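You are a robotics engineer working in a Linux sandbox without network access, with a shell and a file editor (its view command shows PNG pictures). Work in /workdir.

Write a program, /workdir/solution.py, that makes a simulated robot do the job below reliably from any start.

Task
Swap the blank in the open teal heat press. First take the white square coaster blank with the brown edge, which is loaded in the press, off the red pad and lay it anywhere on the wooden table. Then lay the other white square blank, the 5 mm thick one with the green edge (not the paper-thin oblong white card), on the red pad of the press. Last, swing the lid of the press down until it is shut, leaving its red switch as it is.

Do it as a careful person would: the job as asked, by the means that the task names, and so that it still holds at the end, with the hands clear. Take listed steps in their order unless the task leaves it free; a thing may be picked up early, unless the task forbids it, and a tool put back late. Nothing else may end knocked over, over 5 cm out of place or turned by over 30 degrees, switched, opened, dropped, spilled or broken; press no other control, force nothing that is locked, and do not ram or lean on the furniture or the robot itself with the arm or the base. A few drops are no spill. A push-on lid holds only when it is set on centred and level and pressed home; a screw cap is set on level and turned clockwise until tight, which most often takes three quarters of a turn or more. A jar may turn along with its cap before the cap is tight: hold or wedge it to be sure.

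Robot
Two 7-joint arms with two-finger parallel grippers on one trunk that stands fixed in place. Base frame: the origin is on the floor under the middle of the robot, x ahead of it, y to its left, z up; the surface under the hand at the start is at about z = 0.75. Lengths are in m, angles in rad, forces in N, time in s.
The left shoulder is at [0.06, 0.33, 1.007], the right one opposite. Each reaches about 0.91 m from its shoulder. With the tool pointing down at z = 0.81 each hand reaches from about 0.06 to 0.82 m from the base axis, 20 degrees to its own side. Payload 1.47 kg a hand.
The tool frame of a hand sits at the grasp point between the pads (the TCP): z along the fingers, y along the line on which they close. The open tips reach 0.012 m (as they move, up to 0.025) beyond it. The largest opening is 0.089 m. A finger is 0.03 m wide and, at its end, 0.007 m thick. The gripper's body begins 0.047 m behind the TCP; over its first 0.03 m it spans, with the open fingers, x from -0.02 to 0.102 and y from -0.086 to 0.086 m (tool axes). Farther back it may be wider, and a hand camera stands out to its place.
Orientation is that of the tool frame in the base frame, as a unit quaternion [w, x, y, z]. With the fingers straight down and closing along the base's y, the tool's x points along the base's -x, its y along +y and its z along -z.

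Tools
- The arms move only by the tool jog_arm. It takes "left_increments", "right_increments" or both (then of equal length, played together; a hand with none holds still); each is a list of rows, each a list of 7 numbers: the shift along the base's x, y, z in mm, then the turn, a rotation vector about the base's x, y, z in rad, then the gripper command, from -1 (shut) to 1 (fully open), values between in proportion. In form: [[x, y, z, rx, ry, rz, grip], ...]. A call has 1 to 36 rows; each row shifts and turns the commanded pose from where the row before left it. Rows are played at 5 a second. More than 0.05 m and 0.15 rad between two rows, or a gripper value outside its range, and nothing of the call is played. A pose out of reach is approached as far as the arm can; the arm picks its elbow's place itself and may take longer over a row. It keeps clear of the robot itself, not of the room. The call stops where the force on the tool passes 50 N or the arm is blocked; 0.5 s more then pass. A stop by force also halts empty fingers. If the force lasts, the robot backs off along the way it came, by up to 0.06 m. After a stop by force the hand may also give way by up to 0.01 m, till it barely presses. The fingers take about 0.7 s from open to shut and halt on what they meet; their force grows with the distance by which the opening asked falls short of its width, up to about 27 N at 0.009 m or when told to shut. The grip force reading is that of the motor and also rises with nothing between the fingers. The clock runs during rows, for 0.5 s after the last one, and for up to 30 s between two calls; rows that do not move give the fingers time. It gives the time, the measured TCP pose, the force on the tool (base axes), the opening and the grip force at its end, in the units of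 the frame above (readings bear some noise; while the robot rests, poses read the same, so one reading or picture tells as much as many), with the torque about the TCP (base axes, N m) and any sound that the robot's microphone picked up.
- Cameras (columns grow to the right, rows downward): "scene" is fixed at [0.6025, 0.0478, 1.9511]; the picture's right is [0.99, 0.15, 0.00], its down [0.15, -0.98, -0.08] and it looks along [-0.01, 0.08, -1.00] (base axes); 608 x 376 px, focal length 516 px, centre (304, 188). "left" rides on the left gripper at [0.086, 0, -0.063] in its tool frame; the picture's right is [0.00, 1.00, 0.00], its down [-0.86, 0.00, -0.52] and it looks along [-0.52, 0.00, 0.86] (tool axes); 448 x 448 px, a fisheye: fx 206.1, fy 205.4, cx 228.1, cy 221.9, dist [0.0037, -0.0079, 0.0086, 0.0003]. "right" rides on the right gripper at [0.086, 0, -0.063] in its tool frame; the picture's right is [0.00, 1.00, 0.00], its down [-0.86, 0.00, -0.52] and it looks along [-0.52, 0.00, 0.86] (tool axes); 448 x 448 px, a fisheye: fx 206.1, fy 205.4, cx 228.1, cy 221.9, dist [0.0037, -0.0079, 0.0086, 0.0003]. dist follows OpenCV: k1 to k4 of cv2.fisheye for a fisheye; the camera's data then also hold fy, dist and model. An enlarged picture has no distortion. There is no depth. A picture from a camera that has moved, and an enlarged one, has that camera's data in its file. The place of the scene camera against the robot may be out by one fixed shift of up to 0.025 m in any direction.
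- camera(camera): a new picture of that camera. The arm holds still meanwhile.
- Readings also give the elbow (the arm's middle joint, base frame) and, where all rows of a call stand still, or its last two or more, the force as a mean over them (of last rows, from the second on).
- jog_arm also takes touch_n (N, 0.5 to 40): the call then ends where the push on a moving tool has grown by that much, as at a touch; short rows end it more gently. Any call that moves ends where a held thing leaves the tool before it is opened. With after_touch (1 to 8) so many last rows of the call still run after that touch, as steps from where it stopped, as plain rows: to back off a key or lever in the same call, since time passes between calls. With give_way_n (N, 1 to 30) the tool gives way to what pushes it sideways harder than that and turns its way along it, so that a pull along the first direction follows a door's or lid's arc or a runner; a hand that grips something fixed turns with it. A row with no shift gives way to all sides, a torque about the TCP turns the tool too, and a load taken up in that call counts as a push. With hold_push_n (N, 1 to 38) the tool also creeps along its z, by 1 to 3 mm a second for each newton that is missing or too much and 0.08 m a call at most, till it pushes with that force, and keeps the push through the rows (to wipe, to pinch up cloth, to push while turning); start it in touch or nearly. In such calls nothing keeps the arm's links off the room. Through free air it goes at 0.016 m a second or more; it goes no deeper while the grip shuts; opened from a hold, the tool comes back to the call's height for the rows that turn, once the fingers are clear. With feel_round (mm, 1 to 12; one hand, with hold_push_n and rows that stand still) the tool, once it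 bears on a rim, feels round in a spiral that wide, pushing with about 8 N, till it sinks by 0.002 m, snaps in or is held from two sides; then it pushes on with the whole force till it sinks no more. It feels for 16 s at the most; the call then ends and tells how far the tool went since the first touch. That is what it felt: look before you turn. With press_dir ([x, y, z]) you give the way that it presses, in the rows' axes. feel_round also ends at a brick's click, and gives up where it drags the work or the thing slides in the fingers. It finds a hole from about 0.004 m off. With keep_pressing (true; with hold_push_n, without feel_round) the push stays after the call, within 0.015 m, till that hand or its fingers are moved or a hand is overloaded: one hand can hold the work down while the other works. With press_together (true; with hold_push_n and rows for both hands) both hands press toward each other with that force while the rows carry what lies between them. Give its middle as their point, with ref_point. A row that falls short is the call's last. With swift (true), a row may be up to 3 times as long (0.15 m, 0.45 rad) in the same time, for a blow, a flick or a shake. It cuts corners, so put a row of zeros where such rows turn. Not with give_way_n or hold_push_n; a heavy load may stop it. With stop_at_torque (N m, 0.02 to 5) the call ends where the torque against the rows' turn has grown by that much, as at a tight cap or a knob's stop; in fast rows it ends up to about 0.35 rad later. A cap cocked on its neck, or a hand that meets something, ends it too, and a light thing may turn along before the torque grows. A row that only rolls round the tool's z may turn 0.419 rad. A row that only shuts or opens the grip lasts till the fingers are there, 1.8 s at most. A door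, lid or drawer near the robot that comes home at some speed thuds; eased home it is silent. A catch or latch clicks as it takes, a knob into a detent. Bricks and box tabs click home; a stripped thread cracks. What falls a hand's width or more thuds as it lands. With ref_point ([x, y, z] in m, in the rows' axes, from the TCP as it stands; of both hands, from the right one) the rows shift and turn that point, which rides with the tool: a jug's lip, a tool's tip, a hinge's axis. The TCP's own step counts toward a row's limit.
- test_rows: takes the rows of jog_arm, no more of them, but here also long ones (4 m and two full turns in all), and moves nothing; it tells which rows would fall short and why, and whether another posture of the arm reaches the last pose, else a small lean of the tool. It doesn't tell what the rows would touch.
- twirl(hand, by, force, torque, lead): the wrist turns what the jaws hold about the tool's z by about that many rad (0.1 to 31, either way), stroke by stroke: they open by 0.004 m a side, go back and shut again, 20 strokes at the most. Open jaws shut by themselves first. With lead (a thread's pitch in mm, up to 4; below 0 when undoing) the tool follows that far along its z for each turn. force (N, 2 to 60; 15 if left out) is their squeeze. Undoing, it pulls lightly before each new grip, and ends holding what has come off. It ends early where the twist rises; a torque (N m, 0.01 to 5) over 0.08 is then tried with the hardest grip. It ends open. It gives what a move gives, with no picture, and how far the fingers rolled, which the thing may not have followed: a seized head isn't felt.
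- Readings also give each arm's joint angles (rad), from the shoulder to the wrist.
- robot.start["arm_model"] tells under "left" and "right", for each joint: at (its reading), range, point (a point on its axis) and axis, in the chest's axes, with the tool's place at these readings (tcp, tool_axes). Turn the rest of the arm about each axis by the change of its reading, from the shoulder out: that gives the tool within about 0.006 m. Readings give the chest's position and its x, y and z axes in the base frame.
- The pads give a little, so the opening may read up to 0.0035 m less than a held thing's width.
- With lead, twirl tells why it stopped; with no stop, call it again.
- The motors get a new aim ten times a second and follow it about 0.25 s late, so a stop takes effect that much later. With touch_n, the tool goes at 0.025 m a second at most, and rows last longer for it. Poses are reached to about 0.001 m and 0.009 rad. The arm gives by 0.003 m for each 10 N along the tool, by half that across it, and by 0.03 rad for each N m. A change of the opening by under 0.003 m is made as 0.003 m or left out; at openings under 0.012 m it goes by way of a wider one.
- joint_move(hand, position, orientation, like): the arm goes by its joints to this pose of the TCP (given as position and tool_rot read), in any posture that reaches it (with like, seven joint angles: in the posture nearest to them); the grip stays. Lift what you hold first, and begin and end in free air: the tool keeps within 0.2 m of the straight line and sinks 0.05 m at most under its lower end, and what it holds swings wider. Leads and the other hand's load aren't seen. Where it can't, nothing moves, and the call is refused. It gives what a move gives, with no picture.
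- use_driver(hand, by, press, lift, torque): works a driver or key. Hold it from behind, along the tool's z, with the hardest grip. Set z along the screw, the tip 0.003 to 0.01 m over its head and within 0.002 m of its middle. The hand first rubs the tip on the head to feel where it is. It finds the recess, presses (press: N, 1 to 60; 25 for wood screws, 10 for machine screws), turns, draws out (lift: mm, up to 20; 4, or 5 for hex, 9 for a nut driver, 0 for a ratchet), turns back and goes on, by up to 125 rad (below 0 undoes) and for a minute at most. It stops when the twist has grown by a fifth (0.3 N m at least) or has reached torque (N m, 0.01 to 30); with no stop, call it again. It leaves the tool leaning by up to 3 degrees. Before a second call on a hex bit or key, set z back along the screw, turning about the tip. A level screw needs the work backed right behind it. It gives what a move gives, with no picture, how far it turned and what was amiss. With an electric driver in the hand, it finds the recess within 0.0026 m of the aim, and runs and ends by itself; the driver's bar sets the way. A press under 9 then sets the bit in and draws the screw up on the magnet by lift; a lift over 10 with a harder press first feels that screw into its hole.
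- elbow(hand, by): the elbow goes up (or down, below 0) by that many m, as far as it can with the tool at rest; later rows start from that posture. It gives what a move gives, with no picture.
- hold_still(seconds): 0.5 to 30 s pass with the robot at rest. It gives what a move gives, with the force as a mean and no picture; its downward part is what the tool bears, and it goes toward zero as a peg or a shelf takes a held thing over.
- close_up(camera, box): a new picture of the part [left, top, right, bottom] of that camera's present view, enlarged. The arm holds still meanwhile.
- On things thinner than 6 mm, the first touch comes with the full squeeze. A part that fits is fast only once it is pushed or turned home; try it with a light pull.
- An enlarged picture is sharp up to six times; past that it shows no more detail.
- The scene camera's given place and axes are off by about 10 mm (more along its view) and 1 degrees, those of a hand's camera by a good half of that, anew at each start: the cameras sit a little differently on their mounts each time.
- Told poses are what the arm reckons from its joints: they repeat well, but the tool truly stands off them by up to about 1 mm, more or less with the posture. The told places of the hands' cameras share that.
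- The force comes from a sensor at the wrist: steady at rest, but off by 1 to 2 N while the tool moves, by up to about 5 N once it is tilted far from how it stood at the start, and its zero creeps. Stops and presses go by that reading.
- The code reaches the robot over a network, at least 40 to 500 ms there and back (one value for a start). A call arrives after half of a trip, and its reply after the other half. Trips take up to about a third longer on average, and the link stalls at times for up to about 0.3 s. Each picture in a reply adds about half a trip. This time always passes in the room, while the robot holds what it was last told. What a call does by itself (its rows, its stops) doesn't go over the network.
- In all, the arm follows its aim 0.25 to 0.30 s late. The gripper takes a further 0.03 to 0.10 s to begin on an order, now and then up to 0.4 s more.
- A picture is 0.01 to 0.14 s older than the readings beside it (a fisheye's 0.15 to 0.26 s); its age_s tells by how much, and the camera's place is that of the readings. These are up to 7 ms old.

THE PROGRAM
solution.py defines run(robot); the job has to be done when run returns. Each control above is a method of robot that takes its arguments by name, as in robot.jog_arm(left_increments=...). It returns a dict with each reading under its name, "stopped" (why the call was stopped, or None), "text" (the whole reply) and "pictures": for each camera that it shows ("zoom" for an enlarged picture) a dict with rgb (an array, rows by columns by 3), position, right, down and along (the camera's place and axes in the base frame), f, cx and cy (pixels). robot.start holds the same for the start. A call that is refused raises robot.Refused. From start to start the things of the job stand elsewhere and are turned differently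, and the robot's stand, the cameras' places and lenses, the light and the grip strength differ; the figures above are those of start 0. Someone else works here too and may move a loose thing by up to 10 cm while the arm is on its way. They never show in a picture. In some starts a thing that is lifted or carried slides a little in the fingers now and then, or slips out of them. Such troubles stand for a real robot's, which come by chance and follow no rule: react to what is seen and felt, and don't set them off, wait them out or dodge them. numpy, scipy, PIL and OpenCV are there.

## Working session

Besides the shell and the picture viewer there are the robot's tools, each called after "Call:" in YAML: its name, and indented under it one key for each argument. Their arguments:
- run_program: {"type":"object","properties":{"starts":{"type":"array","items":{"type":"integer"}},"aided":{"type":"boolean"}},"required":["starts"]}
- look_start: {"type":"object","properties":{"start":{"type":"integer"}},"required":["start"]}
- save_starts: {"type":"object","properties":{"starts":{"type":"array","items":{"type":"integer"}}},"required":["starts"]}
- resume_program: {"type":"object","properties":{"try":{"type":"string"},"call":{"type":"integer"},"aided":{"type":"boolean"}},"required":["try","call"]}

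Start 0 reads:
t: 0.0
left_position: [0.3188, 0.2275, 1.2603]
left_tool_rot: [0.001, -0.001, 1.0, 0.001]
left_force: [0.0, 0.0, 0.0]
left_torque: [0.0, 0.0, 0.0]
left_opening: 0.0888
left_grasp_force: 0.0
left_joint angles: [1.059, -0.499, -0.374, 1.576, -0.199, 2.026, -2.499]
left_elbow: [0.029, 0.424, 1.288]
right_position: [0.3199, -0.0162, 1.2398]
right_tool_rot: [0.0, 0.0, 1.0, 0.0]
right_force: [0.0, 0.0, 0.0]
right_torque: [0.0, 0.0, 0.0]
right_opening: 0.0888
right_grasp_force: 0.1
right_joint angles: [0.799, -0.07, 0.075, 1.312, 0.005, 1.899, -2.267]
right_elbow: [0.0789, -0.304, 1.303]
chest position: [-0.0, -0.0001, 1.007]
chest axes: [[1.0, -0.0002, 0.0], [0.0002, 1.0, 0.0], [0.0, 0.0, 1.0]]
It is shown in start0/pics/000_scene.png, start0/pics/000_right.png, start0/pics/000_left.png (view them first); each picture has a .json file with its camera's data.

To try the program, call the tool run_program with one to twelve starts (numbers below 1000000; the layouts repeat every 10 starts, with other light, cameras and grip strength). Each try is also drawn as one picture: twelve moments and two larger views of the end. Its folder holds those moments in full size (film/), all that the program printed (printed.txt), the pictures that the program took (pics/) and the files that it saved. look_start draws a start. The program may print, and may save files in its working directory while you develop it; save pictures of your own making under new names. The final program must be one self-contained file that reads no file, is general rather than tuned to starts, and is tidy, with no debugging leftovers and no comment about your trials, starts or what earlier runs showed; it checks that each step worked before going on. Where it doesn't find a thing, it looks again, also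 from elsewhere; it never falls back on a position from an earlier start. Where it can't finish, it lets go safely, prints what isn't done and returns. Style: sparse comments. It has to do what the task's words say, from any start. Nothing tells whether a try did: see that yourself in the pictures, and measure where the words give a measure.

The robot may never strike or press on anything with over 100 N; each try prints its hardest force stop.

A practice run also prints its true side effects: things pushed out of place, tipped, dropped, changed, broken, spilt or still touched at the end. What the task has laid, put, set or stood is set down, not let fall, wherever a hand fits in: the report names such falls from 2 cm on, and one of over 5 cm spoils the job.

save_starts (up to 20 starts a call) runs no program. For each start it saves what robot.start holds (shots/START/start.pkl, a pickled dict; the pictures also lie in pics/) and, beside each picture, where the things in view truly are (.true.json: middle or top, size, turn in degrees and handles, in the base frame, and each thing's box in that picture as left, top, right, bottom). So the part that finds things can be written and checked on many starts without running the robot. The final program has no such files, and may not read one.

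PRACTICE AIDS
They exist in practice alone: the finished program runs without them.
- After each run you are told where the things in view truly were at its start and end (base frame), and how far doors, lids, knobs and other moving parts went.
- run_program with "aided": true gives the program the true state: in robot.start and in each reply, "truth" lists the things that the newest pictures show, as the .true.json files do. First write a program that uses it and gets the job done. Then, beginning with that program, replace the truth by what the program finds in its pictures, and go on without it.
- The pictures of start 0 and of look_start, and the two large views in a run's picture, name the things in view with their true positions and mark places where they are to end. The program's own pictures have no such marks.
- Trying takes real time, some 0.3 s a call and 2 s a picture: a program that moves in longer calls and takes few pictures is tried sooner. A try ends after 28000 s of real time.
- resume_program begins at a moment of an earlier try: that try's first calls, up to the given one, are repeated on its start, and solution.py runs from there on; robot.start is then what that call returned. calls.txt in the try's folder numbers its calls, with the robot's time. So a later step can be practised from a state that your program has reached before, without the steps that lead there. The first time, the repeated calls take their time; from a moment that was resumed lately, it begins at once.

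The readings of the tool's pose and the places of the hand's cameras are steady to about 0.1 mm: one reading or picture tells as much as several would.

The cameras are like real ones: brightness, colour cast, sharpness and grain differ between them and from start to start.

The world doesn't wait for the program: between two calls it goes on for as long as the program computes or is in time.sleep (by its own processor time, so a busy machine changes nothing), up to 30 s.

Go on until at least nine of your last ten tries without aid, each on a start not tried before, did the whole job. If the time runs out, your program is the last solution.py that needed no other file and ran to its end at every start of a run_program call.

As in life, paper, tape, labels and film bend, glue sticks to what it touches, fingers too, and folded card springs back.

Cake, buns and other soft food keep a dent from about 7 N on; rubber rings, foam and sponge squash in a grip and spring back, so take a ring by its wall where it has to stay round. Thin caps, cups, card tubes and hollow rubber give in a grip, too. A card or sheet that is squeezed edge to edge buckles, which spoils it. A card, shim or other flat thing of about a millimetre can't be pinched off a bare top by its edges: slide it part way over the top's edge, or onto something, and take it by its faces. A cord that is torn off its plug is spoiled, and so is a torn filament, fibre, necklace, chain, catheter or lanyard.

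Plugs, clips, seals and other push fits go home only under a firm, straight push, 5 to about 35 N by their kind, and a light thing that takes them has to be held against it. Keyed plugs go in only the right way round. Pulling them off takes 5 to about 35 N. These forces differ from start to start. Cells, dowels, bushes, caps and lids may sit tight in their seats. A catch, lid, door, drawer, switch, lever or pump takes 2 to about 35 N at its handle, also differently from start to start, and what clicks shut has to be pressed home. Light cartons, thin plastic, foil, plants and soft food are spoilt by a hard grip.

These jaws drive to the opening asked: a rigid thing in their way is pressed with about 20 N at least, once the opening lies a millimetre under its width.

```bash
cd /workdir; ls -laR . | head -50; cat start0/pics/*.json; nproc; python3 -c "import cv2, scipy, numpy; print(cv2.__version__, scipy.__version__, numpy.__version__)"
```

```text
.:
total 16
drwxr-xr-x  4 agent agent 4096 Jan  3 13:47 .
drwxr-xr-x 22 root  root  4096 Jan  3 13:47 ..
drwxr-xr-x  2 agent agent 4096 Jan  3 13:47 pics
drwxr-xr-x  3 agent agent 4096 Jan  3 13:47 start0

./pics:
total 8
drwxr-xr-x 2 agent agent 4096 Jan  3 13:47 .
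drwxr-xr-x 4 agent agent 4096 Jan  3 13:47 ..

./start0:
total 12
drwxr-xr-x 3 agent agent 4096 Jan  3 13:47 .
drwxr-xr-x 4 agent agent 4096 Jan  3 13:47 ..
drwxr-xr-x 2 agent agent 4096 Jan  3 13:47 pics

./start0/pics:
total 876
drwxr-xr-x 2 agent agent   4096 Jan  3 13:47 .
drwxr-xr-x 3 agent agent   4096 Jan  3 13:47 ..
-rw-r--r-- 1 agent agent    269 Jan  1  1970 000_left.json
-rw-r--r-- 1 agent agent 266335 Jan  1  1970 000_left.png
-rw-r--r-- 1 agent agent    270 Jan  1  1970 000_right.json
-rw-r--r-- 1 agent agent 273872 Jan  1  1970 000_right.png
-rw-r--r-- 1 agent agent    193 Jan  1  1970 000_scene.json
-rw-r--r-- 1 agent agent 330513 Jan  1  1970 000_scene.png
{"position": [0.2338, 0.2279, 1.3244], "right": [-0.0024, 1.0, 0.004], "down": [0.854, -0.0001, 0.5202], "along": [0.5202, 0.0047, -0.854], "f": 206.1, "cx": 228.1, "cy": 221.9, "fy": 205.4, "dist": [0.0037, -0.0079, 0.0086, 0.0003], "model": "fisheye", "age_s": 0.201}{"position": [0.2339, -0.016, 1.3035], "right": [-0.0004, 1.0, 0.0015], "down": [0.855, -0.0004, 0.5186], "along": [0.5186, 0.0015, -0.855], "f": 206.1, "cx": 228.1, "cy": 221.9, "fy": 205.4, "dist": [0.0037, -0.0079, 0.0086, 0.0003], "model": "fisheye", "age_s": 0.219}{"position": [0.6025, 0.0478, 1.9511], "right": [0.988, 0.1545, 0.0], "down": [0.154, -0.9847, -0.0809], "along": [-0.0125, 0.08, -0.9967], "f": 516.5, "cx": 304.0, "cy": 188.0, "age_s": 0.083}2
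4.12.0 1.16.1 2.3.5
```

View /workdir/start0/pics/000_scene.png

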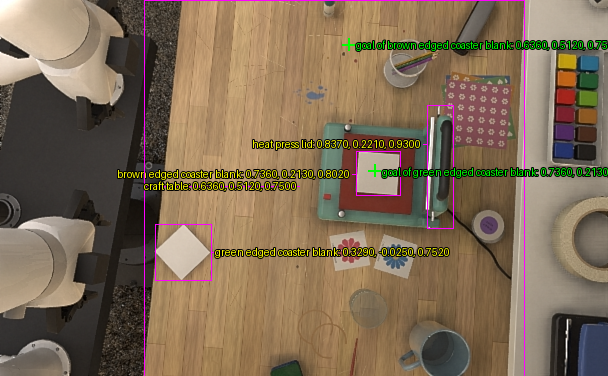

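View /workdir/start0/pics/000_right.png

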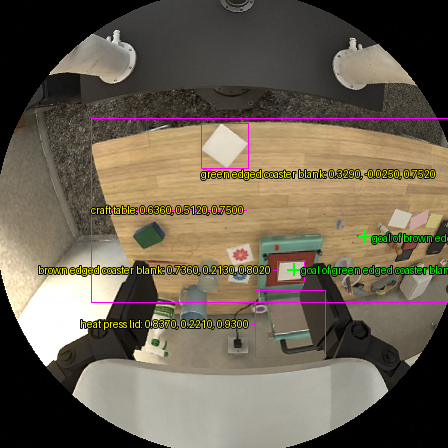

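View /workdir/start0/pics/000_left.png

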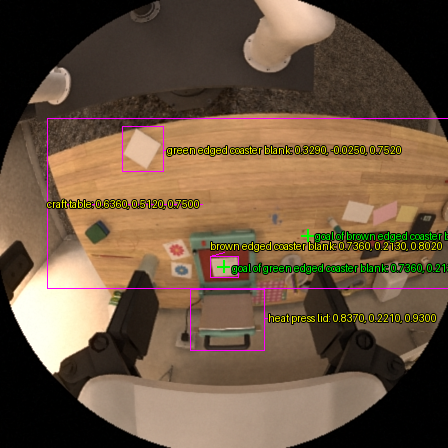

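Call:
save_starts:
  starts: [0,1,2,3,4,5,6,7,8,9,10,11,12,13,14,15,16,17,18,19]

```text
shots/0: start.pkl, pics/000_scene.true.json, pics/000_right.true.json, pics/000_left.true.json
shots/1: start.pkl, pics/000_scene.true.json, pics/000_right.true.json, pics/000_left.true.json
shots/2: start.pkl, pics/000_scene.true.json, pics/000_right.true.json, pics/000_left.true.json
shots/3: start.pkl, pics/000_scene.true.json, pics/000_right.true.json, pics/000_left.true.json
shots/4: start.pkl, pics/000_scene.true.json, pics/000_right.true.json, pics/000_left.true.json
shots/5: start.pkl, pics/000_scene.true.json, pics/000_right.true.json, pics/000_left.true.json
shots/6: start.pkl, pics/000_scene.true.json, pics/000_right.true.json, pics/000_left.true.json
shots/7: start.pkl, pics/000_scene.true.json, pics/000_right.true.json, pics/000_left.true.json
shots/8: start.pkl, pics/000_scene.true.json, pics/000_right.true.json, pics/000_left.true.json
shots/9: start.pkl, pics/000_scene.true.json, pics/000_right.true.json, pics/000_left.true.json
shots/10: start.pkl, pics/000_scene.true.json, pics/000_right.true.json, pics/000_left.true.json
shots/11: start.pkl, pics/000_scene.true.json, pics/000_right.true.json, pics/000_left.true.json
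shots/12: start.pkl, pics/000_scene.true.json, pics/000_right.true.json, pics/000_left.true.json
shots/13: start.pkl, pics/000_scene.true.json, pics/000_right.true.json, pics/000_left.true.json
shots/14: start.pkl, pics/000_scene.true.json, pics/000_right.true.json, pics/000_left.true.json
shots/15: start.pkl, pics/000_scene.true.json, pics/000_right.true.json, pics/000_left.true.json
shots/16: start.pkl, pics/000_scene.true.json, pics/000_right.true.json, pics/000_left.true.json
shots/17: start.pkl, pics/000_scene.true.json, pics/000_right.true.json, pics/000_left.true.json
shots/18: start.pkl, pics/000_scene.true.json, pics/000_right.true.json, pics/000_left.true.json
shots/19: start.pkl, pics/000_scene.true.json, pics/000_right.true.json, pics/000_left.true.json
```

```bash
cd /workdir; ls shots/0 shots/0/pics; cat shots/0/pics/000_scene.true.json; echo; cat shots/0/pics/000_left.true.json; echo; python3 -c "
import pickle
d=pickle.load(open('shots/0/start.pkl','rb'))
for k,v in d.items():
    if k=='pictures':
        for c,p in v.items(): print(c,{a:(b.shape if a=='rgb' else b) for a,b in p.items()})
    else: print(k,v)
"
```

```text
shots/0:
pics
start.pkl

shots/0/pics:
000_left.json
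000_left.png
000_left.true.json
000_right.json
000_right.png
000_right.true.json
000_scene.json
000_scene.png
000_scene.true.json
{"time_s": 0.0, "things": [{"name": "brown edged coaster blank", "centre": [0.736, 0.213, 0.802], "size": [0.09, 0.09, 0.005], "yaw": -176.0, "tilt": 0, "foot_top_z": [0.8, 0.805], "box": [356, 151, 400, 195]}, {"name": "craft table", "top": [0.636, 0.512, 0.75], "size": [0.78, 1.8], "yaw": -176.0, "box": [144, 0, 524, 376]}, {"name": "green edged coaster blank", "centre": [0.329, -0.025, 0.752], "size": [0.09, 0.09, 0.005], "yaw": 143.0, "tilt": 0, "foot_top_z": [0.75, 0.755], "box": [155, 224, 211, 280]}, {"name": "heat press pad", "top": [0.736, 0.213, 0.799], "size": [0.15, 0.16], "yaw": -176.0}, {"name": "heat press lid", "centre": [0.837, 0.221, 0.93], "handles": [[0.812, 0.219, 1.072]], "moves": "turns", "axis": [-0.07, 1.0, 0.0], "pivot": [0.85, 0.222, 0.824], "now": 79.9, "shut_open": [-1.0, 80.0], "box": [427, 105, 453, 228]}]}
{"time_s": 0.0, "things": [{"name": "brown edged coaster blank", "centre": [0.736, 0.213, 0.802], "size": [0.09, 0.09, 0.005], "yaw": -176.0, "tilt": 0, "foot_top_z": [0.8, 0.805], "box": [210, 256, 238, 277]}, {"name": "craft table", "top": [0.636, 0.512, 0.75], "size": [0.78, 1.8], "yaw": -176.0, "box": [47, 118, 461, 288]}, {"name": "green edged coaster blank", "centre": [0.329, -0.025, 0.752], "size": [0.09, 0.09, 0.005], "yaw": 143.0, "tilt": 0, "foot_top_z": [0.75, 0.755], "box": [122, 126, 163, 171]}, {"name": "heat press pad", "top": [0.736, 0.213, 0.799], "size": [0.15, 0.16], "yaw": -176.0}, {"name": "heat press lid", "centre": [0.837, 0.221, 0.93], "handles": [[0.812, 0.219, 1.072]], "moves": "turns", "axis": [-0.07, 1.0, 0.0], "pivot": [0.85, 0.222, 0.824], "now": 79.9, "shut_open": [-1.0, 80.0], "box":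 [190, 289, 264, 350]}]}
stopped None
text t: 0.0
left_position: [0.3188, 0.2275, 1.2603]
left_tool_rot: [0.001, -0.001, 1.0, 0.001]
left_force: [0.0, 0.0, 0.0]
left_torque: [0.0, 0.0, 0.0]
left_opening: 0.0888
left_grasp_force: 0.0
left_joint angles: [1.059, -0.499, -0.374, 1.576, -0.199, 2.026, -2.499]
left_elbow: [0.029, 0.424, 1.288]
right_position: [0.3199, -0.0162, 1.2398]
right_tool_rot: [0.0, 0.0, 1.0, 0.0]
right_force: [0.0, 0.0, 0.0]
right_torque: [0.0, 0.0, 0.0]
right_opening: 0.0888
right_grasp_force: 0.1
right_joint angles: [0.799, -0.07, 0.075, 1.312, 0.005, 1.899, -2.267]
right_elbow: [0.0789, -0.304, 1.303]
chest position: [-0.0, -0.0001, 1.007]
chest axes: [[1.0, -0.0002, 0.0], [0.0002, 1.0, 0.0], [0.0, 0.0, 1.0]]
t 0.0
left_position [0.3188, 0.2275, 1.2603]
left_tool_rot [0.001, -0.001, 1.0, 0.001]
left_force [0.0, 0.0, 0.0]
left_torque [0.0, 0.0, 0.0]
left_opening 0.0888
left_grasp_force 0.0
left_joint angles [1.059, -0.499, -0.374, 1.576, -0.199, 2.026, -2.499]
left_elbow [0.029, 0.424, 1.288]
right_position [0.3199, -0.0162, 1.2398]
right_tool_rot [0.0, 0.0, 1.0, 0.0]
right_force [0.0, 0.0, 0.0]
right_torque [0.0, 0.0, 0.0]
right_opening 0.0888
right_grasp_force 0.1
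right_joint angles [0.799, -0.07, 0.075, 1.312, 0.005, 1.899, -2.267]
right_elbow [0.0789, -0.304, 1.303]
chest position [-0.0, -0.0001, 1.007]
chest axes [[1.0, -0.0002, 0.0], [0.0002, 1.0, 0.0], [0.0, 0.0, 1.0]]
scene {'position': array([0.6025, 0.0478, 1.9511]), 'right': array([0.988 , 0.1545, 0.    ]), 'down': array([ 0.154 , -0.9847, -0.0809]), 'along': array([-0.0125,  0.08  , -0.9967]), 'f': 516.5, 'cx': 304.0, 'cy': 188.0, 'age_s': 0.083, 'rgb': (376, 608, 3)}
right {'position': array([ 0.2339, -0.016 ,  1.3035]), 'right': array([-4.0e-04,  1.0e+00,  1.5e-03]), 'down': array([ 8.550e-01, -4.000e-04,  5.186e-01]), 'along': array([ 0.5186,  0.0015, -0.855 ]), 'f': 206.1, 'cx': 228.1, 'cy': 221.9, 'fy': 205.4, 'dist': array([ 0.0037, -0.0079,  0.0086,  0.0003]), 'model': 'fisheye', 'age_s': 0.219, 'rgb': (448, 448, 3)}
left {'position': array([0.2338, 0.2279, 1.3244]), 'right': array([-0.0024,  1.    ,  0.004 ]), 'down': array([ 8.540e-01, -1.000e-04,  5.202e-01]), 'along': array([ 0.5202,  0.0047, -0.854 ]), 'f': 206.1, 'cx': 228.1, 'cy': 221.9, 'fy': 205.4, 'dist': array([ 0.0037, -0.0079,  0.0086,  0.0003]), 'model': 'fisheye', 'age_s': 0.201, 'rgb': (448, 448, 3)}
arm_model {'left': {'at': [1.05994, -0.49934, -0.37298, 1.57621, -0.19914, 2.0272, -2.49966], 'range': [[-3.05433, 3.05433], [-2.02458, 2.05949], [-3.05433, 3.05433], [-0.05236, 3.15905], [-3.05433, 3.05433], [-1.65806, 3.10669], [-3.05433, 3.05433]], 'point': [[0.06, 0.33, 0.0], [0.06, 0.33, 0.0], [-0.0086, 0.4524, 0.2572], [0.0291, 0.4243, 0.2806], [0.2574, 0.2724, 0.5], [0.2574, 0.2724, 0.5], [0.3186, 0.2272, 0.403]], 'axis': [[0.0, 0.0, -1.0], [0.8723, 0.4889, 0.0], [0.2342, -0.4178, -0.8779], [0.656, 0.7343, -0.1745], [-0.7188, 0.5373, -0.4412], [0.5975, 0.8019, 0.0031], [-0.0023, -0.0021, 1.0]],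 'slides': [False, False, False, False, False, False, False], 'tcp': [0.3189, 0.2276, 0.2532], 'tool_axes': [[-1.0, -0.0016, -0.0023], [-0.0016, 1.0, 0.0021], [0.0023, 0.0021, -1.0]]}, 'right': {'at': [0.79901, -0.06929, 0.07453, 1.31231, 0.00454, 1.89805, -2.26648], 'range': [[-3.05433, 3.05433], [-2.02458, 2.05949], [-3.05433, 3.05433], [-0.05236, 3.15905], [-3.05433, 3.05433], [-1.65806, 3.10669], [-3.05433, 3.05433]], 'point': [[0.06, -0.33, 0.0], [0.06, -0.33, 0.0], [0.0459, -0.3445, 0.2923], [0.0795, -0.3044, 0.2959], [0.2711, -0.0743, 0.4795], [0.2711, -0.0743, 0.4795], [0.3199, -0.016, 0.3825]], 'axis': [[0.0, 0.0, 1.0], [-0.7166, 0.6975, 0.0], [-0.0482, -0.0496, 0.9976], [-0.7664, 0.6423, -0.0051], [0.6069, 0.7268, 0.3217], [-0.7674, 0.6412, -0.0008], [0.0008, -0.0004, -1.0]], 'slides': [False, False, False, False, False, False, False], 'tcp': [0.32, -0.0161, 0.2327], 'tool_axes': [[-1.0, 0.0004, -0.0008], [0.0004, 1.0, -0.0004], [0.0008, -0.0004, -1.0]]}}
```

```bash
cd /workdir; mkdir -p dev; cat > dev/mont.py <<'E'
import pickle, numpy as np, cv2, sys
def load(s): return pickle.load(open(f'/workdir/shots/{s}/start.pkl','rb'))
if __name__=='__main__':
    ims=[load(s)['pictures']['scene']['rgb'] for s in range(10)]
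    for k,(a,b) in enumerate([(0,6),(6,10)]):
        sub=ims[a:b]
        rows=[np.hstack(sub[i:i+2]) for i in range(0,len(sub),2)]
        cv2.imwrite(f'/workdir/dev/m{k}.png',np.vstack(rows)[:,:,::-1])
E
python3 dev/mont.py
```

```text
(no output)
```

View /workdir/dev/m0.png

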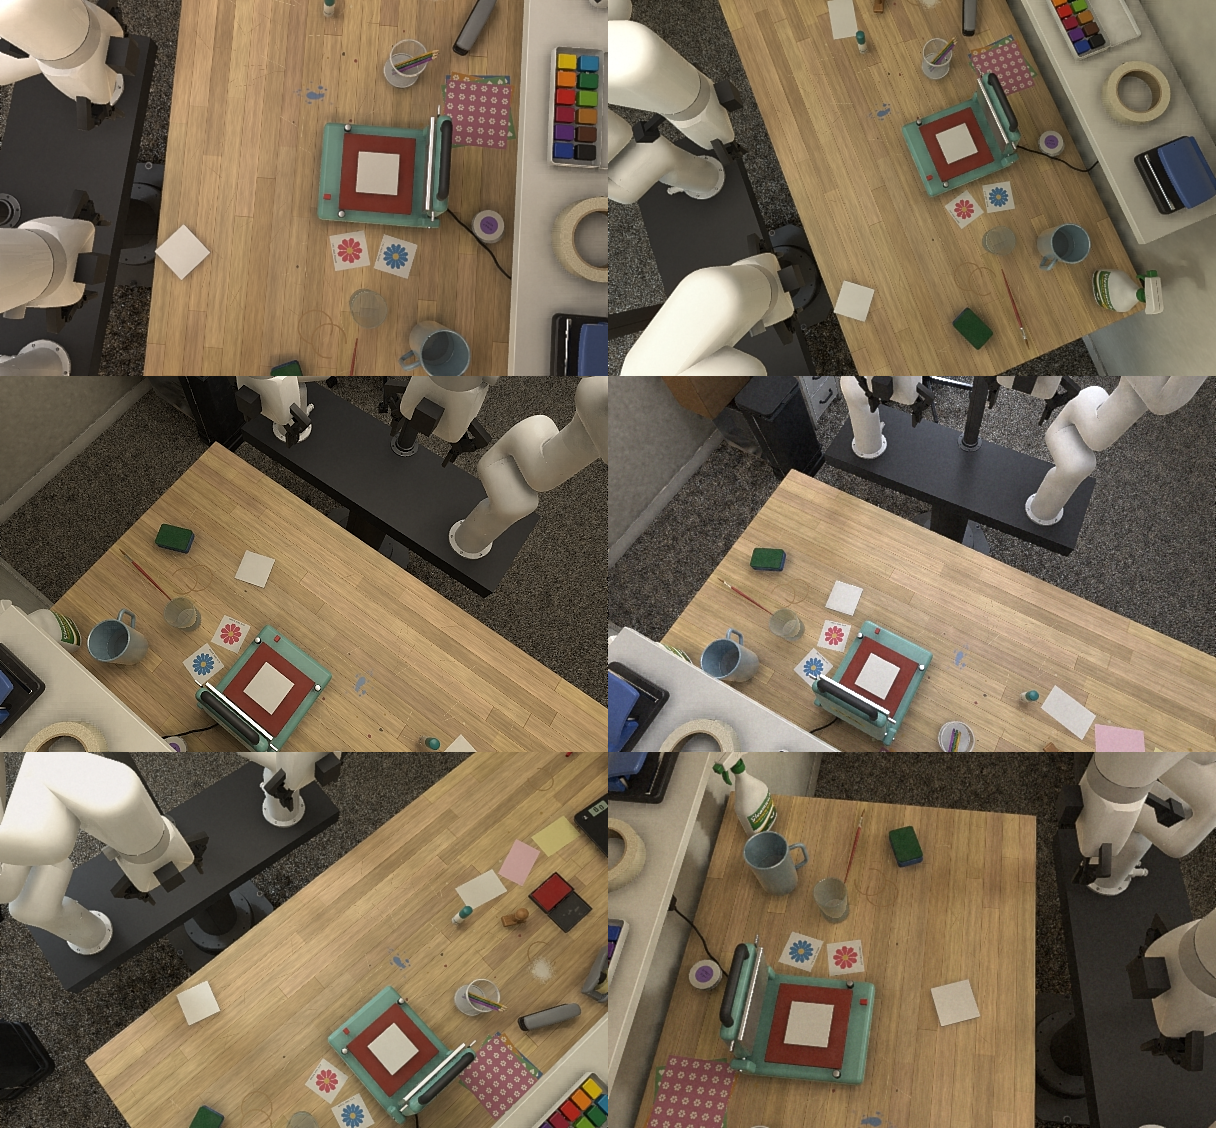

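View /workdir/dev/m1.png

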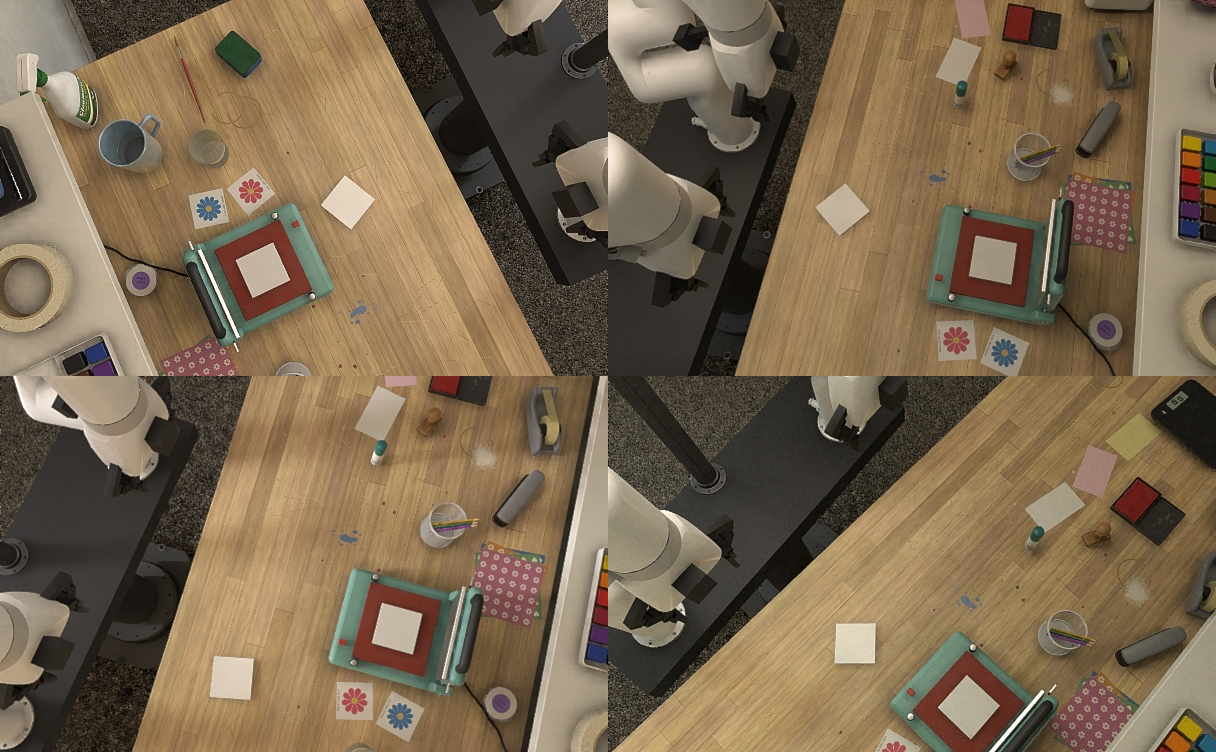

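```bash
cd /workdir; python3 -c "
import json,pickle
for s in range(20):
    d=pickle.load(open(f'shots/{s}/start.pkl','rb'))
    T={}
    for c in ['scene','left','right']:
        for t in json.load(open(f'shots/{s}/pics/000_{c}.true.json'))['things']: T.setdefault(t['name'],t)
    print(s,'L',d['left_position'],'R',d['right_position'],'cam',d['pictures']['scene']['position'],d['pictures']['scene']['f'],d['chest position'])
    for n,t in T.items():
        print('    ',n,{k:v for k,v in t.items() if k not in('name','box','moves','tilt')})
"
```

```text
0 L [0.3188, 0.2275, 1.2603] R [0.3199, -0.0162, 1.2398] cam [0.6025 0.0478 1.9511] 516.5 [-0.0, -0.0001, 1.007]
     brown edged coaster blank {'centre': [0.736, 0.213, 0.802], 'size': [0.09, 0.09, 0.005], 'yaw': -176.0, 'foot_top_z': [0.8, 0.805]}
     craft table {'top': [0.636, 0.512, 0.75], 'size': [0.78, 1.8], 'yaw': -176.0}
     green edged coaster blank {'centre': [0.329, -0.025, 0.752], 'size': [0.09, 0.09, 0.005], 'yaw': 143.0, 'foot_top_z': [0.75, 0.755]}
     heat press pad {'top': [0.736, 0.213, 0.799], 'size': [0.15, 0.16], 'yaw': -176.0}
     heat press lid {'centre': [0.837, 0.221, 0.93], 'handles': [[0.812, 0.219, 1.072]], 'axis': [-0.07, 1.0, 0.0], 'pivot': [0.85, 0.222, 0.824], 'now': 79.9, 'shut_open': [-1.0, 80.0]}
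1 L [0.3223, 0.2222, 1.2628] R [0.3144, -0.0578, 1.2401] cam [ 0.546  -0.0909  1.9674] 429.8 [-0.0, 0.0, 1.007]
     brown edged coaster blank {'centre': [0.765, 0.144, 0.802], 'size': [0.09, 0.09, 0.005], 'yaw': -179.0, 'foot_top_z': [0.8, 0.805]}
     craft table {'top': [0.684, 0.448, 0.75], 'size': [0.78, 1.8], 'yaw': -179.0}
     green edged coaster blank {'centre': [0.344, -0.154, 0.752], 'size': [0.09, 0.09, 0.005], 'yaw': -128.0, 'foot_top_z': [0.75, 0.755]}
     heat press pad {'top': [0.765, 0.144, 0.799], 'size': [0.15, 0.16], 'yaw': -179.0}
     heat press lid {'centre': [0.866, 0.146, 0.93], 'handles': [[0.842, 0.145, 1.072]], 'axis': [-0.01, 1.0, 0.0], 'pivot': [0.88, 0.146, 0.824], 'now': 79.9, 'shut_open': [-1.0, 80.0]}
2 L [0.2909, 0.1345, 1.3073] R [0.3743, -0.1163, 1.2402] cam [0.7404 0.2315 1.8505] 410.8 [-0.0001, 0.0001, 1.007]
     brown edged coaster blank {'centre': [0.742, 0.125, 0.802], 'size': [0.09, 0.09, 0.005], 'yaw': 180.0, 'foot_top_z': [0.8, 0.805]}
     craft table {'top': [0.668, 0.43, 0.75], 'size': [0.78, 1.8], 'yaw': 180.0}
     green edged coaster blank {'centre': [0.513, -0.114, 0.752], 'size': [0.09, 0.09, 0.005], 'yaw': -162.0, 'foot_top_z': [0.75, 0.755]}
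     heat press pad {'top': [0.742, 0.125, 0.799], 'size': [0.15, 0.16], 'yaw': 180.0}
     heat press lid {'centre': [0.844, 0.124, 0.93], 'handles': [[0.819, 0.124, 1.072]], 'axis': [0.01, 1.0, 0.0], 'pivot': [0.857, 0.124, 0.824], 'now': 79.9, 'shut_open': [-1.0, 80.0]}
3 L [0.2789, 0.1571, 1.3215] R [0.3093, -0.0828, 1.2395] cam [0.8302 0.1946 1.8386] 377.4 [-0.0001, 0.0001, 1.007]
     brown edged coaster blank {'centre': [0.782, 0.067, 0.802], 'size': [0.09, 0.09, 0.005], 'yaw': 177.0, 'foot_top_z': [0.8, 0.805]}
     craft table {'top': [0.719, 0.375, 0.75], 'size': [0.78, 1.8], 'yaw': 177.0}
     green edged coaster blank {'centre': [0.616, -0.133, 0.752], 'size': [0.09, 0.09, 0.005], 'yaw': 97.0, 'foot_top_z': [0.75, 0.755]}
     heat press pad {'top': [0.782, 0.067, 0.799], 'size': [0.15, 0.16], 'yaw': 177.0}
     heat press lid {'centre': [0.883, 0.063, 0.93], 'handles': [[0.859, 0.064, 1.072]], 'axis': [0.04, 1.0, 0.0], 'pivot': [0.897, 0.062, 0.824], 'now': 79.9, 'shut_open': [-1.0, 80.0]}
4 L [0.3199, 0.2265, 1.2661] R [0.315, -0.0589, 1.2394] cam [ 0.6837 -0.0334  1.9525] 456.9 [0.0, -0.0001, 1.007]
     brown edged coaster blank {'centre': [0.794, 0.145, 0.802], 'size': [0.09, 0.09, 0.005], 'yaw': -176.0, 'foot_top_z': [0.8, 0.805]}
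     craft table {'top': [0.695, 0.444, 0.75], 'size': [0.78, 1.8], 'yaw': -176.0}
     green edged coaster blank {'centre': [0.403, -0.19, 0.752], 'size': [0.09, 0.09, 0.005], 'yaw': -10.0, 'foot_top_z': [0.75, 0.755]}
     heat press pad {'top': [0.794, 0.145, 0.799], 'size': [0.15, 0.16], 'yaw': -176.0}
     heat press lid {'centre': [0.895, 0.153, 0.93], 'handles': [[0.871, 0.151, 1.072]], 'axis': [-0.07, 1.0, 0.0], 'pivot': [0.909, 0.154, 0.824], 'now': 79.9, 'shut_open': [-1.0, 80.0]}
5 L [0.2763, 0.1624, 1.288] R [0.3089, -0.0849, 1.2398] cam [0.572  0.3357 1.8571] 516.5 [-0.0002, -0.0001, 1.0069]
     brown edged coaster blank {'centre': [0.766, 0.063, 0.802], 'size': [0.09, 0.09, 0.005], 'yaw': 174.0, 'foot_top_z': [0.8, 0.805]}
     craft table {'top': [0.722, 0.375, 0.75], 'size': [0.78, 1.8], 'yaw': 174.0}
     green edged coaster blank {'centre': [0.453, 0.005, 0.752], 'size': [0.09, 0.09, 0.005], 'yaw': -76.0, 'foot_top_z': [0.75, 0.755]}
     heat press pad {'top': [0.766, 0.063, 0.799], 'size': [0.15, 0.16], 'yaw': 174.0}
     heat press lid {'centre': [0.867, 0.052, 0.93], 'handles': [[0.843, 0.055, 1.072]], 'axis': [0.11, 0.99, 0.0], 'pivot': [0.881, 0.051, 0.824], 'now': 79.9, 'shut_open': [-1.0, 80.0]}
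6 L [0.3354, 0.2011, 1.24] R [0.3155, -0.0551, 1.2398] cam [0.6586 0.1214 1.8886] 493.7 [-0.0, -0.0001, 1.007]
     brown edged coaster blank {'centre': [0.784, 0.139, 0.802], 'size': [0.09, 0.09, 0.005], 'yaw': -179.0, 'foot_top_z': [0.8, 0.805]}
     craft table {'top': [0.702, 0.442, 0.75], 'size': [0.78, 1.8], 'yaw': -179.0}
     green edged coaster blank {'centre': [0.547, 0.079, 0.752], 'size': [0.09, 0.09, 0.005], 'yaw': -63.0, 'foot_top_z': [0.75, 0.755]}
     heat press pad {'top': [0.784, 0.139, 0.799], 'size': [0.15, 0.16], 'yaw': -179.0}
     heat press lid {'centre': [0.885, 0.14, 0.93], 'handles': [[0.861, 0.14, 1.072]], 'axis': [-0.02, 1.0, 0.0], 'pivot': [0.899, 0.14, 0.824], 'now': 79.9, 'shut_open': [-1.0, 80.0]}
7 L [0.3223, 0.2232, 1.2399] R [0.3202, -0.0205, 1.2399] cam [ 0.6139 -0.0915  1.8897] 516.5 [-0.0, -0.0, 1.0068]
     brown edged coaster blank {'centre': [0.73, 0.152, 0.802], 'size': [0.09, 0.09, 0.005], 'yaw': -177.0, 'foot_top_z': [0.8, 0.805]}
     craft table {'top': [0.639, 0.453, 0.75], 'size': [0.78, 1.8], 'yaw': -177.0}
     green edged coaster blank {'centre': [0.377, 0.194, 0.752], 'size': [0.09, 0.09, 0.005], 'yaw': -125.0, 'foot_top_z': [0.75, 0.755]}
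     heat press pad {'top': [0.73, 0.152, 0.799], 'size': [0.15, 0.16], 'yaw': -177.0}
     heat press lid {'centre': [0.831, 0.157, 0.93], 'handles': [[0.807, 0.156, 1.072]], 'axis': [-0.05, 1.0, 0.0], 'pivot': [0.845, 0.157, 0.824], 'now': 79.9, 'shut_open': [-1.0, 80.0]}
8 L [0.3209, 0.2241, 1.2396] R [0.3154, -0.056, 1.2396] cam [0.6211 0.0594 1.9222] 516.5 [0.0001, 0.0, 1.007]
     brown edged coaster blank {'centre': [0.787, 0.175, 0.802], 'size': [0.09, 0.09, 0.005], 'yaw': -174.0, 'foot_top_z': [0.8, 0.805]}
     craft table {'top': [0.676, 0.469, 0.75], 'size': [0.78, 1.8], 'yaw': -174.0}
     green edged coaster blank {'centre': [0.491, -0.059, 0.752], 'size': [0.09, 0.09, 0.005], 'yaw': 18.0, 'foot_top_z': [0.75, 0.755]}
     heat press pad {'top': [0.787, 0.175, 0.799], 'size': [0.15, 0.16], 'yaw': -174.0}
     heat press lid {'centre': [0.888, 0.186, 0.93], 'handles': [[0.863, 0.183, 1.072]], 'axis': [-0.11, 0.99, 0.0], 'pivot': [0.901, 0.187, 0.824], 'now': 79.9, 'shut_open': [-1.0, 80.0]}
9 L [0.3633, 0.1455, 1.2395] R [0.3416, -0.1906, 1.2399] cam [ 0.6797 -0.1778  1.8755] 510.4 [-0.0, -0.0001, 1.007]
     brown edged coaster blank {'centre': [0.734, -0.063, 0.802], 'size': [0.09, 0.09, 0.005], 'yaw': 174.0, 'foot_top_z': [0.8, 0.805]}
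     craft table {'top': [0.69, 0.248, 0.75], 'size': [0.78, 1.8], 'yaw': 174.0}
     green edged coaster blank {'centre': [0.457, -0.1, 0.752], 'size': [0.09, 0.09, 0.005], 'yaw': -53.0, 'foot_top_z': [0.75, 0.755]}
     heat press pad {'top': [0.734, -0.063, 0.799], 'size': [0.15, 0.16], 'yaw': 174.0}
     heat press lid {'centre': [0.835, -0.074, 0.93], 'handles': [[0.811, -0.072, 1.072]], 'axis': [0.11, 0.99, 0.0], 'pivot': [0.849, -0.076, 0.824], 'now': 79.9, 'shut_open': [-1.0, 80.0]}
10 L [0.3112, 0.2372, 1.2403] R [0.3186, -0.0341, 1.28] cam [ 0.6522 -0.0796  1.9249] 505.6 [0.0, 0.0, 1.0071]
     brown edged coaster blank {'centre': [0.736, 0.213, 0.802], 'size': [0.09, 0.09, 0.005], 'yaw': -176.0, 'foot_top_z': [0.8, 0.805]}
     craft table {'top': [0.636, 0.512, 0.75], 'size': [0.78, 1.8], 'yaw': -176.0}
     green edged coaster blank {'centre': [0.329, -0.025, 0.752], 'size': [0.09, 0.09, 0.005], 'yaw': 143.0, 'foot_top_z': [0.75, 0.755]}
     heat press pad {'top': [0.736, 0.213, 0.799], 'size': [0.15, 0.16], 'yaw': -176.0}
     heat press lid {'centre': [0.837, 0.221, 0.93], 'handles': [[0.812, 0.219, 1.072]], 'axis': [-0.07, 1.0, 0.0], 'pivot': [0.85, 0.222, 0.824], 'now': 79.9, 'shut_open': [-1.0, 80.0]}
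11 L [0.3507, 0.174, 1.2393] R [0.3113, -0.0751, 1.2666] cam [0.5831 0.3378 1.905 ] 516.5 [-0.0, 0.0001, 1.007]
     brown edged coaster blank {'centre': [0.765, 0.144, 0.802], 'size': [0.09, 0.09, 0.005], 'yaw': -179.0, 'foot_top_z': [0.8, 0.805]}
     craft table {'top': [0.684, 0.448, 0.75], 'size': [0.78, 1.8], 'yaw': -179.0}
     green edged coaster blank {'centre': [0.344, -0.154, 0.752], 'size': [0.09, 0.09, 0.005], 'yaw': -128.0, 'foot_top_z': [0.75, 0.755]}
     heat press pad {'top': [0.765, 0.144, 0.799], 'size': [0.15, 0.16], 'yaw': -179.0}
     heat press lid {'centre': [0.866, 0.145, 0.93], 'handles': [[0.842, 0.145, 1.072]], 'axis': [-0.01, 1.0, 0.0], 'pivot': [0.88, 0.146, 0.824], 'now': 79.9, 'shut_open': [-1.0, 80.0]}
12 L [0.3489, 0.1765, 1.2394] R [0.3767, -0.1077, 1.2396] cam [0.7157 0.1388 1.8752] 406.6 [0.0, -0.0, 1.0071]
     brown edged coaster blank {'centre': [0.742, 0.125, 0.802], 'size': [0.09, 0.09, 0.005], 'yaw': 180.0, 'foot_top_z': [0.8, 0.805]}
     craft table {'top': [0.668, 0.431, 0.75], 'size': [0.78, 1.8], 'yaw': 180.0}
     green edged coaster blank {'centre': [0.513, -0.114, 0.752], 'size': [0.09, 0.09, 0.005], 'yaw': -162.0, 'foot_top_z': [0.75, 0.755]}
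     heat press pad {'top': [0.742, 0.125, 0.799], 'size': [0.15, 0.16], 'yaw': 180.0}
     heat press lid {'centre': [0.844, 0.124, 0.93], 'handles': [[0.819, 0.124, 1.072]], 'axis': [0.01, 1.0, 0.0], 'pivot': [0.857, 0.124, 0.824], 'now': 79.9, 'shut_open': [-1.0, 80.0]}
13 L [0.279, 0.1574, 1.3057] R [0.3094, -0.0831, 1.2396] cam [0.6931 0.1044 1.8891] 325.4 [-0.0001, 0.0, 1.0069]
     brown edged coaster blank {'centre': [0.782, 0.067, 0.802], 'size': [0.09, 0.09, 0.005], 'yaw': 177.0, 'foot_top_z': [0.8, 0.805]}
     craft table {'top': [0.719, 0.375, 0.75], 'size': [0.78, 1.8], 'yaw': 177.0}
     green edged coaster blank {'centre': [0.616, -0.133, 0.752], 'size': [0.09, 0.09, 0.005], 'yaw': 97.0, 'foot_top_z': [0.75, 0.755]}
     heat press pad {'top': [0.782, 0.067, 0.799], 'size': [0.15, 0.16], 'yaw': 177.0}
     heat press lid {'centre': [0.883, 0.063, 0.93], 'handles': [[0.859, 0.064, 1.072]], 'axis': [0.04, 1.0, 0.0], 'pivot': [0.897, 0.062, 0.824], 'now': 79.9, 'shut_open': [-1.0, 80.0]}
14 L [0.2896, 0.1369, 1.3065] R [0.313, -0.0661, 1.2854] cam [0.7393 0.1917 1.9221] 352.0 [0.0, -0.0002, 1.0071]
     brown edged coaster blank {'centre': [0.794, 0.145, 0.802], 'size': [0.09, 0.09, 0.005], 'yaw': -176.0, 'foot_top_z': [0.8, 0.805]}
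     craft table {'top': [0.695, 0.444, 0.75], 'size': [0.78, 1.8], 'yaw': -176.0}
     green edged coaster blank {'centre': [0.403, -0.19, 0.752], 'size': [0.09, 0.09, 0.005], 'yaw': -10.0, 'foot_top_z': [0.75, 0.755]}
     heat press pad {'top': [0.794, 0.145, 0.799], 'size': [0.15, 0.16], 'yaw': -176.0}
     heat press lid {'centre': [0.895, 0.153, 0.93], 'handles': [[0.871, 0.151, 1.072]], 'axis': [-0.07, 1.0, 0.0], 'pivot': [0.909, 0.154, 0.824], 'now': 79.9, 'shut_open': [-1.0, 80.0]}
15 L [0.344, 0.1874, 1.2395] R [0.3592, -0.1559, 1.2397] cam [0.6677 0.0312 1.9094] 360.2 [-0.0, 0.0002, 1.0069]
     brown edged coaster blank {'centre': [0.766, 0.064, 0.802], 'size': [0.09, 0.09, 0.005], 'yaw': 174.0, 'foot_top_z': [0.8, 0.805]}
     craft table {'top': [0.722, 0.375, 0.75], 'size': [0.78, 1.8], 'yaw': 174.0}
     green edged coaster blank {'centre': [0.453, 0.006, 0.752], 'size': [0.09, 0.09, 0.005], 'yaw': -76.0, 'foot_top_z': [0.75, 0.755]}
     heat press pad {'top': [0.766, 0.064, 0.799], 'size': [0.15, 0.16], 'yaw': 174.0}
     heat press lid {'centre': [0.867, 0.053, 0.93], 'handles': [[0.843, 0.055, 1.072]], 'axis': [0.11, 0.99, 0.0], 'pivot': [0.881, 0.051, 0.824], 'now': 79.9, 'shut_open': [-1.0, 80.0]}
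16 L [0.2734, 0.167, 1.3112] R [0.3096, -0.0823, 1.2391] cam [0.6383 0.3036 1.8665] 493.5 [0.0, 0.0001, 1.0069]
     brown edged coaster blank {'centre': [0.784, 0.139, 0.802], 'size': [0.09, 0.09, 0.005], 'yaw': -179.0, 'foot_top_z': [0.8, 0.805]}
     craft table {'top': [0.702, 0.442, 0.75], 'size': [0.78, 1.8], 'yaw': -179.0}
     green edged coaster blank {'centre': [0.547, 0.079, 0.752], 'size': [0.09, 0.09, 0.005], 'yaw': -63.0, 'foot_top_z': [0.75, 0.755]}
     heat press pad {'top': [0.784, 0.139, 0.799], 'size': [0.15, 0.16], 'yaw': -179.0}
     heat press lid {'centre': [0.885, 0.14, 0.93], 'handles': [[0.861, 0.14, 1.072]], 'axis': [-0.02, 1.0, 0.0], 'pivot': [0.899, 0.14, 0.824], 'now': 79.9, 'shut_open': [-1.0, 80.0]}
17 L [0.3178, 0.2285, 1.2394] R [0.3163, -0.0539, 1.2397] cam [ 0.6831 -0.167   1.8589] 516.5 [-0.0001, 0.0001, 1.007]
     brown edged coaster blank {'centre': [0.73, 0.153, 0.802], 'size': [0.09, 0.09, 0.005], 'yaw': -177.0, 'foot_top_z': [0.8, 0.805]}
     craft table {'top': [0.639, 0.454, 0.75], 'size': [0.78, 1.8], 'yaw': -177.0}
     green edged coaster blank {'centre': [0.377, 0.195, 0.752], 'size': [0.09, 0.09, 0.005], 'yaw': -125.0, 'foot_top_z': [0.75, 0.755]}
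     heat press pad {'top': [0.73, 0.153, 0.799], 'size': [0.15, 0.16], 'yaw': -177.0}
     heat press lid {'centre': [0.831, 0.157, 0.93], 'handles': [[0.807, 0.156, 1.072]], 'axis': [-0.05, 1.0, 0.0], 'pivot': [0.845, 0.158, 0.824], 'now': 79.9, 'shut_open': [-1.0, 80.0]}
18 L [0.3126, 0.2359, 1.2395] R [0.3095, -0.0837, 1.2649] cam [0.7641 0.0604 1.8984] 389.9 [-0.0001, -0.0001, 1.0069]
     brown edged coaster blank {'centre': [0.787, 0.175, 0.802], 'size': [0.09, 0.09, 0.005], 'yaw': -174.0, 'foot_top_z': [0.8, 0.805]}
     craft table {'top': [0.676, 0.469, 0.75], 'size': [0.78, 1.8], 'yaw': -174.0}
     green edged coaster blank {'centre': [0.491, -0.059, 0.752], 'size': [0.09, 0.09, 0.005], 'yaw': 18.0, 'foot_top_z': [0.75, 0.755]}
     heat press pad {'top': [0.787, 0.175, 0.799], 'size': [0.15, 0.16], 'yaw': -174.0}
     heat press lid {'centre': [0.888, 0.186, 0.93], 'handles': [[0.863, 0.183, 1.072]], 'axis': [-0.11, 0.99, 0.0], 'pivot': [0.901, 0.187, 0.824], 'now': 79.9, 'shut_open': [-1.0, 80.0]}
19 L [0.3096, 0.0816, 1.2397] R [0.2888, -0.1374, 1.289] cam [0.6124 0.2419 1.8415] 516.5 [-0.0, -0.0002, 1.0069]
     brown edged coaster blank {'centre': [0.734, -0.063, 0.802], 'size': [0.09, 0.09, 0.005], 'yaw': 174.0, 'foot_top_z': [0.8, 0.805]}
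     craft table {'top': [0.69, 0.248, 0.75], 'size': [0.78, 1.8], 'yaw': 174.0}
     green edged coaster blank {'centre': [0.457, -0.1, 0.752], 'size': [0.09, 0.09, 0.005], 'yaw': -53.0, 'foot_top_z': [0.75, 0.755]}
     heat press pad {'top': [0.734, -0.063, 0.799], 'size': [0.15, 0.16], 'yaw': 174.0}
     heat press lid {'centre': [0.835, -0.074, 0.93], 'handles': [[0.811, -0.072, 1.072]], 'axis': [0.11, 0.99, 0.0], 'pivot': [0.849, -0.076, 0.824], 'now': 79.9, 'shut_open': [-1.0, 80.0]}
```

```bash
cd /workdir; cat > dev/base.py <<'E'
import numpy as np, cv2, pickle, time
from scipy.spatial.transform import Rotation as Rot
np.set_printoptions(precision=4, suppress=True, linewidth=150)
HANDS=('left','right')
def unit(v):
    v=np.asarray(v,float); return v/np.linalg.norm(v)
def q2R(q): return Rot.from_quat([q[1],q[2],q[3],q[0]]).as_matrix()
def R2q(R):
    q=Rot.from_matrix(R).as_quat(); return [float(q[3]),float(q[0]),float(q[1]),float(q[2])]
def rv(v): return Rot.from_rotvec(v).as_matrix()
def frame(z,x):
    z=unit(z); x=np.asarray(x,float); x=unit(x-z*(x@z)); return np.column_stack([x,np.cross(z,x),z])
DOWN=frame([0,0,-1],[-1,0,0])
class Bot:
    def __init__(s,robot):
        s.r=robot; s.last=robot.start; s.grip={h:1.0 for h in HANDS}; s.n=0; s.truth={}
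        s.take(robot.start)
    def take(s,r):
        if 'left_position' in r: s.last=r
        tr=r.get('truth')
        if tr:
            for t in (tr['things'] if isinstance(tr,dict) else tr): s.truth[t['name']]=t
        return r
    def pos(s,h): return np.array(s.last[h+'_position'])
    def R(s,h): return q2R(s.last[h+'_tool_rot'])
    def force(s,h): return np.array(s.last[h+'_force'])
    def move(s,goals,grip=None,step=0.04,turn=0.12,tail=0,**kw):
        for h,g in (grip or {}).items(): s.grip[h]=g
        d={}; n=1
        for h,(p,R) in goals.items():
            dp=np.zeros(3) if p is None else np.asarray(p)-s.pos(h)
            dr=np.zeros(3) if R is None else Rot.from_matrix(R@s.R(h).T).as_rotvec()
            d[h]=(dp,dr); n=max(n,int(np.ceil(np.linalg.norm(dp)/step)),int(np.ceil(np.linalg.norm(dr)/turn)))
        n=min(n,36-tail)
        a={h+'_increments':[[*map(float,dp*1000/n),*map(float,dr/n),s.grip[h]]]*n+[[0]*6+[s.grip[h]]]*tail for h,(dp,dr) in d.items()}
        r=s.take(s.r.jog_arm(**a,**kw))
        for h,(p,R) in goals.items():
            e=0 if p is None else np.linalg.norm(s.pos(h)-p)*1000
            ea=0 if R is None else np.linalg.norm(Rot.from_matrix(R@s.R(h).T).as_rotvec())
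            print(f"t={r['t']:.1f} {h} pos {s.pos(h)} err {e:.1f}mm {ea:.3f} F {s.force(h)} open {r[h+'_opening']} gf {r[h+'_grasp_force']} stop {r['stopped']}")
        return r
    def jm(s,h,p,R,like=None):
        kw={} if like is None else {'like':[float(x) for x in like]}
        r=s.take(s.r.joint_move(hand=h,position=[float(x) for x in p],orientation=R2q(R),**kw))
        print(f"t={r['t']:.1f} jm {h} pos {s.pos(h)} q {r[h+'_joint angles']} stop {r['stopped']}")
        return r
    def save(s,pic,name):
        pickle.dump((pic,{k:v for k,v in s.last.items() if k!='pictures'}),open(f'{name}.pkl','wb'))
    def cam(s,c,name=None):
        r=s.take(s.r.camera(camera=c)); pic=r['pictures'][c]
        if name: s.save(pic,name)
        return pic
    def zoom(s,c,box,name=None):
        r=s.take(s.r.close_up(camera=c,box=[int(b) for b in box])); pic=r['pictures']['zoom']
        if name: s.save(pic,name)
        return pic
def project(pic,P):
    d=np.asarray(P,float)-pic['position']
    x,y,z=d@pic['right'],d@pic['down'],d@pic['along']
    if pic.get('model')=='fisheye':
        r=np.hypot(x,y)+1e-12; th=np.arctan2(r,z); k=pic['dist']
        td=th*(1+k[0]*th**2+k[1]*th**4+k[2]*th**6+k[3]*th**8)
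        return np.stack([pic['cx']+pic['f']*td*x/r,pic['cy']+pic['fy']*td*y/r],-1)
    return np.stack([pic['cx']+pic['f']*x/z,pic['cy']+pic.get('fy',pic['f'])*y/z],-1)
def around(pic,P,half):
    u=project(pic,P); H,W=pic['rgb'].shape[:2]
    return [max(0,u[0]-half),max(0,u[1]-half),min(W,u[0]+half),min(H,u[1]+half)]
E
cat > dev/e1.py <<'E'
def run(robot):
    b=Bot(robot)
    sc=robot.start['pictures']['scene']
    print(robot.start.get('truth'))
    pad=np.array(b.truth['heat press pad']['top'])
    z=b.zoom('scene',around(sc,pad+[0,0,0],80),'press_top')
    print({k:(v.shape if k=='rgb' else v) for k,v in z.items()})
    # right hand shown to the left camera
    r=b.move({'right':([0.45,-0.1,1.0],DOWN),'left':([0.40,0.30,1.1],DOWN)})
    print(r['text'], list(r.get('pictures',{})))
    # left camera looks along -y
    Rl=rv([-np.radians(90),0,0])@DOWN
    r=b.move({'left':([0.62,0.16,1.02],Rl)})
    p=b.cam('left','l1')
    b.zoom('left',around(p,b.pos('right')+[0,0,0.05],75),'g_side_open')
    b.move({'right':(None,rv([0,0,np.pi/2])@DOWN)})
    b.zoom('left',around(p,b.pos('right')+[0,0,0.05],75),'g_a')
    b.move({'right':(None,None)},grip={'right':0.0},tail=3)
    b.zoom('left',around(p,b.pos('right')+[0,0,0.05],75),'g_b')
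    b.move({'right':(None,None)},grip={'right':-1.0},tail=3)
    b.zoom('left',around(p,b.pos('right')+[0,0,0.05],75),'g_c')
    b.zoom('left',around(p,b.pos('right')+[0,0,0.0],30),'g_d')
E
cat dev/base.py dev/e1.py > solution.py
```

```text
(no output)
```

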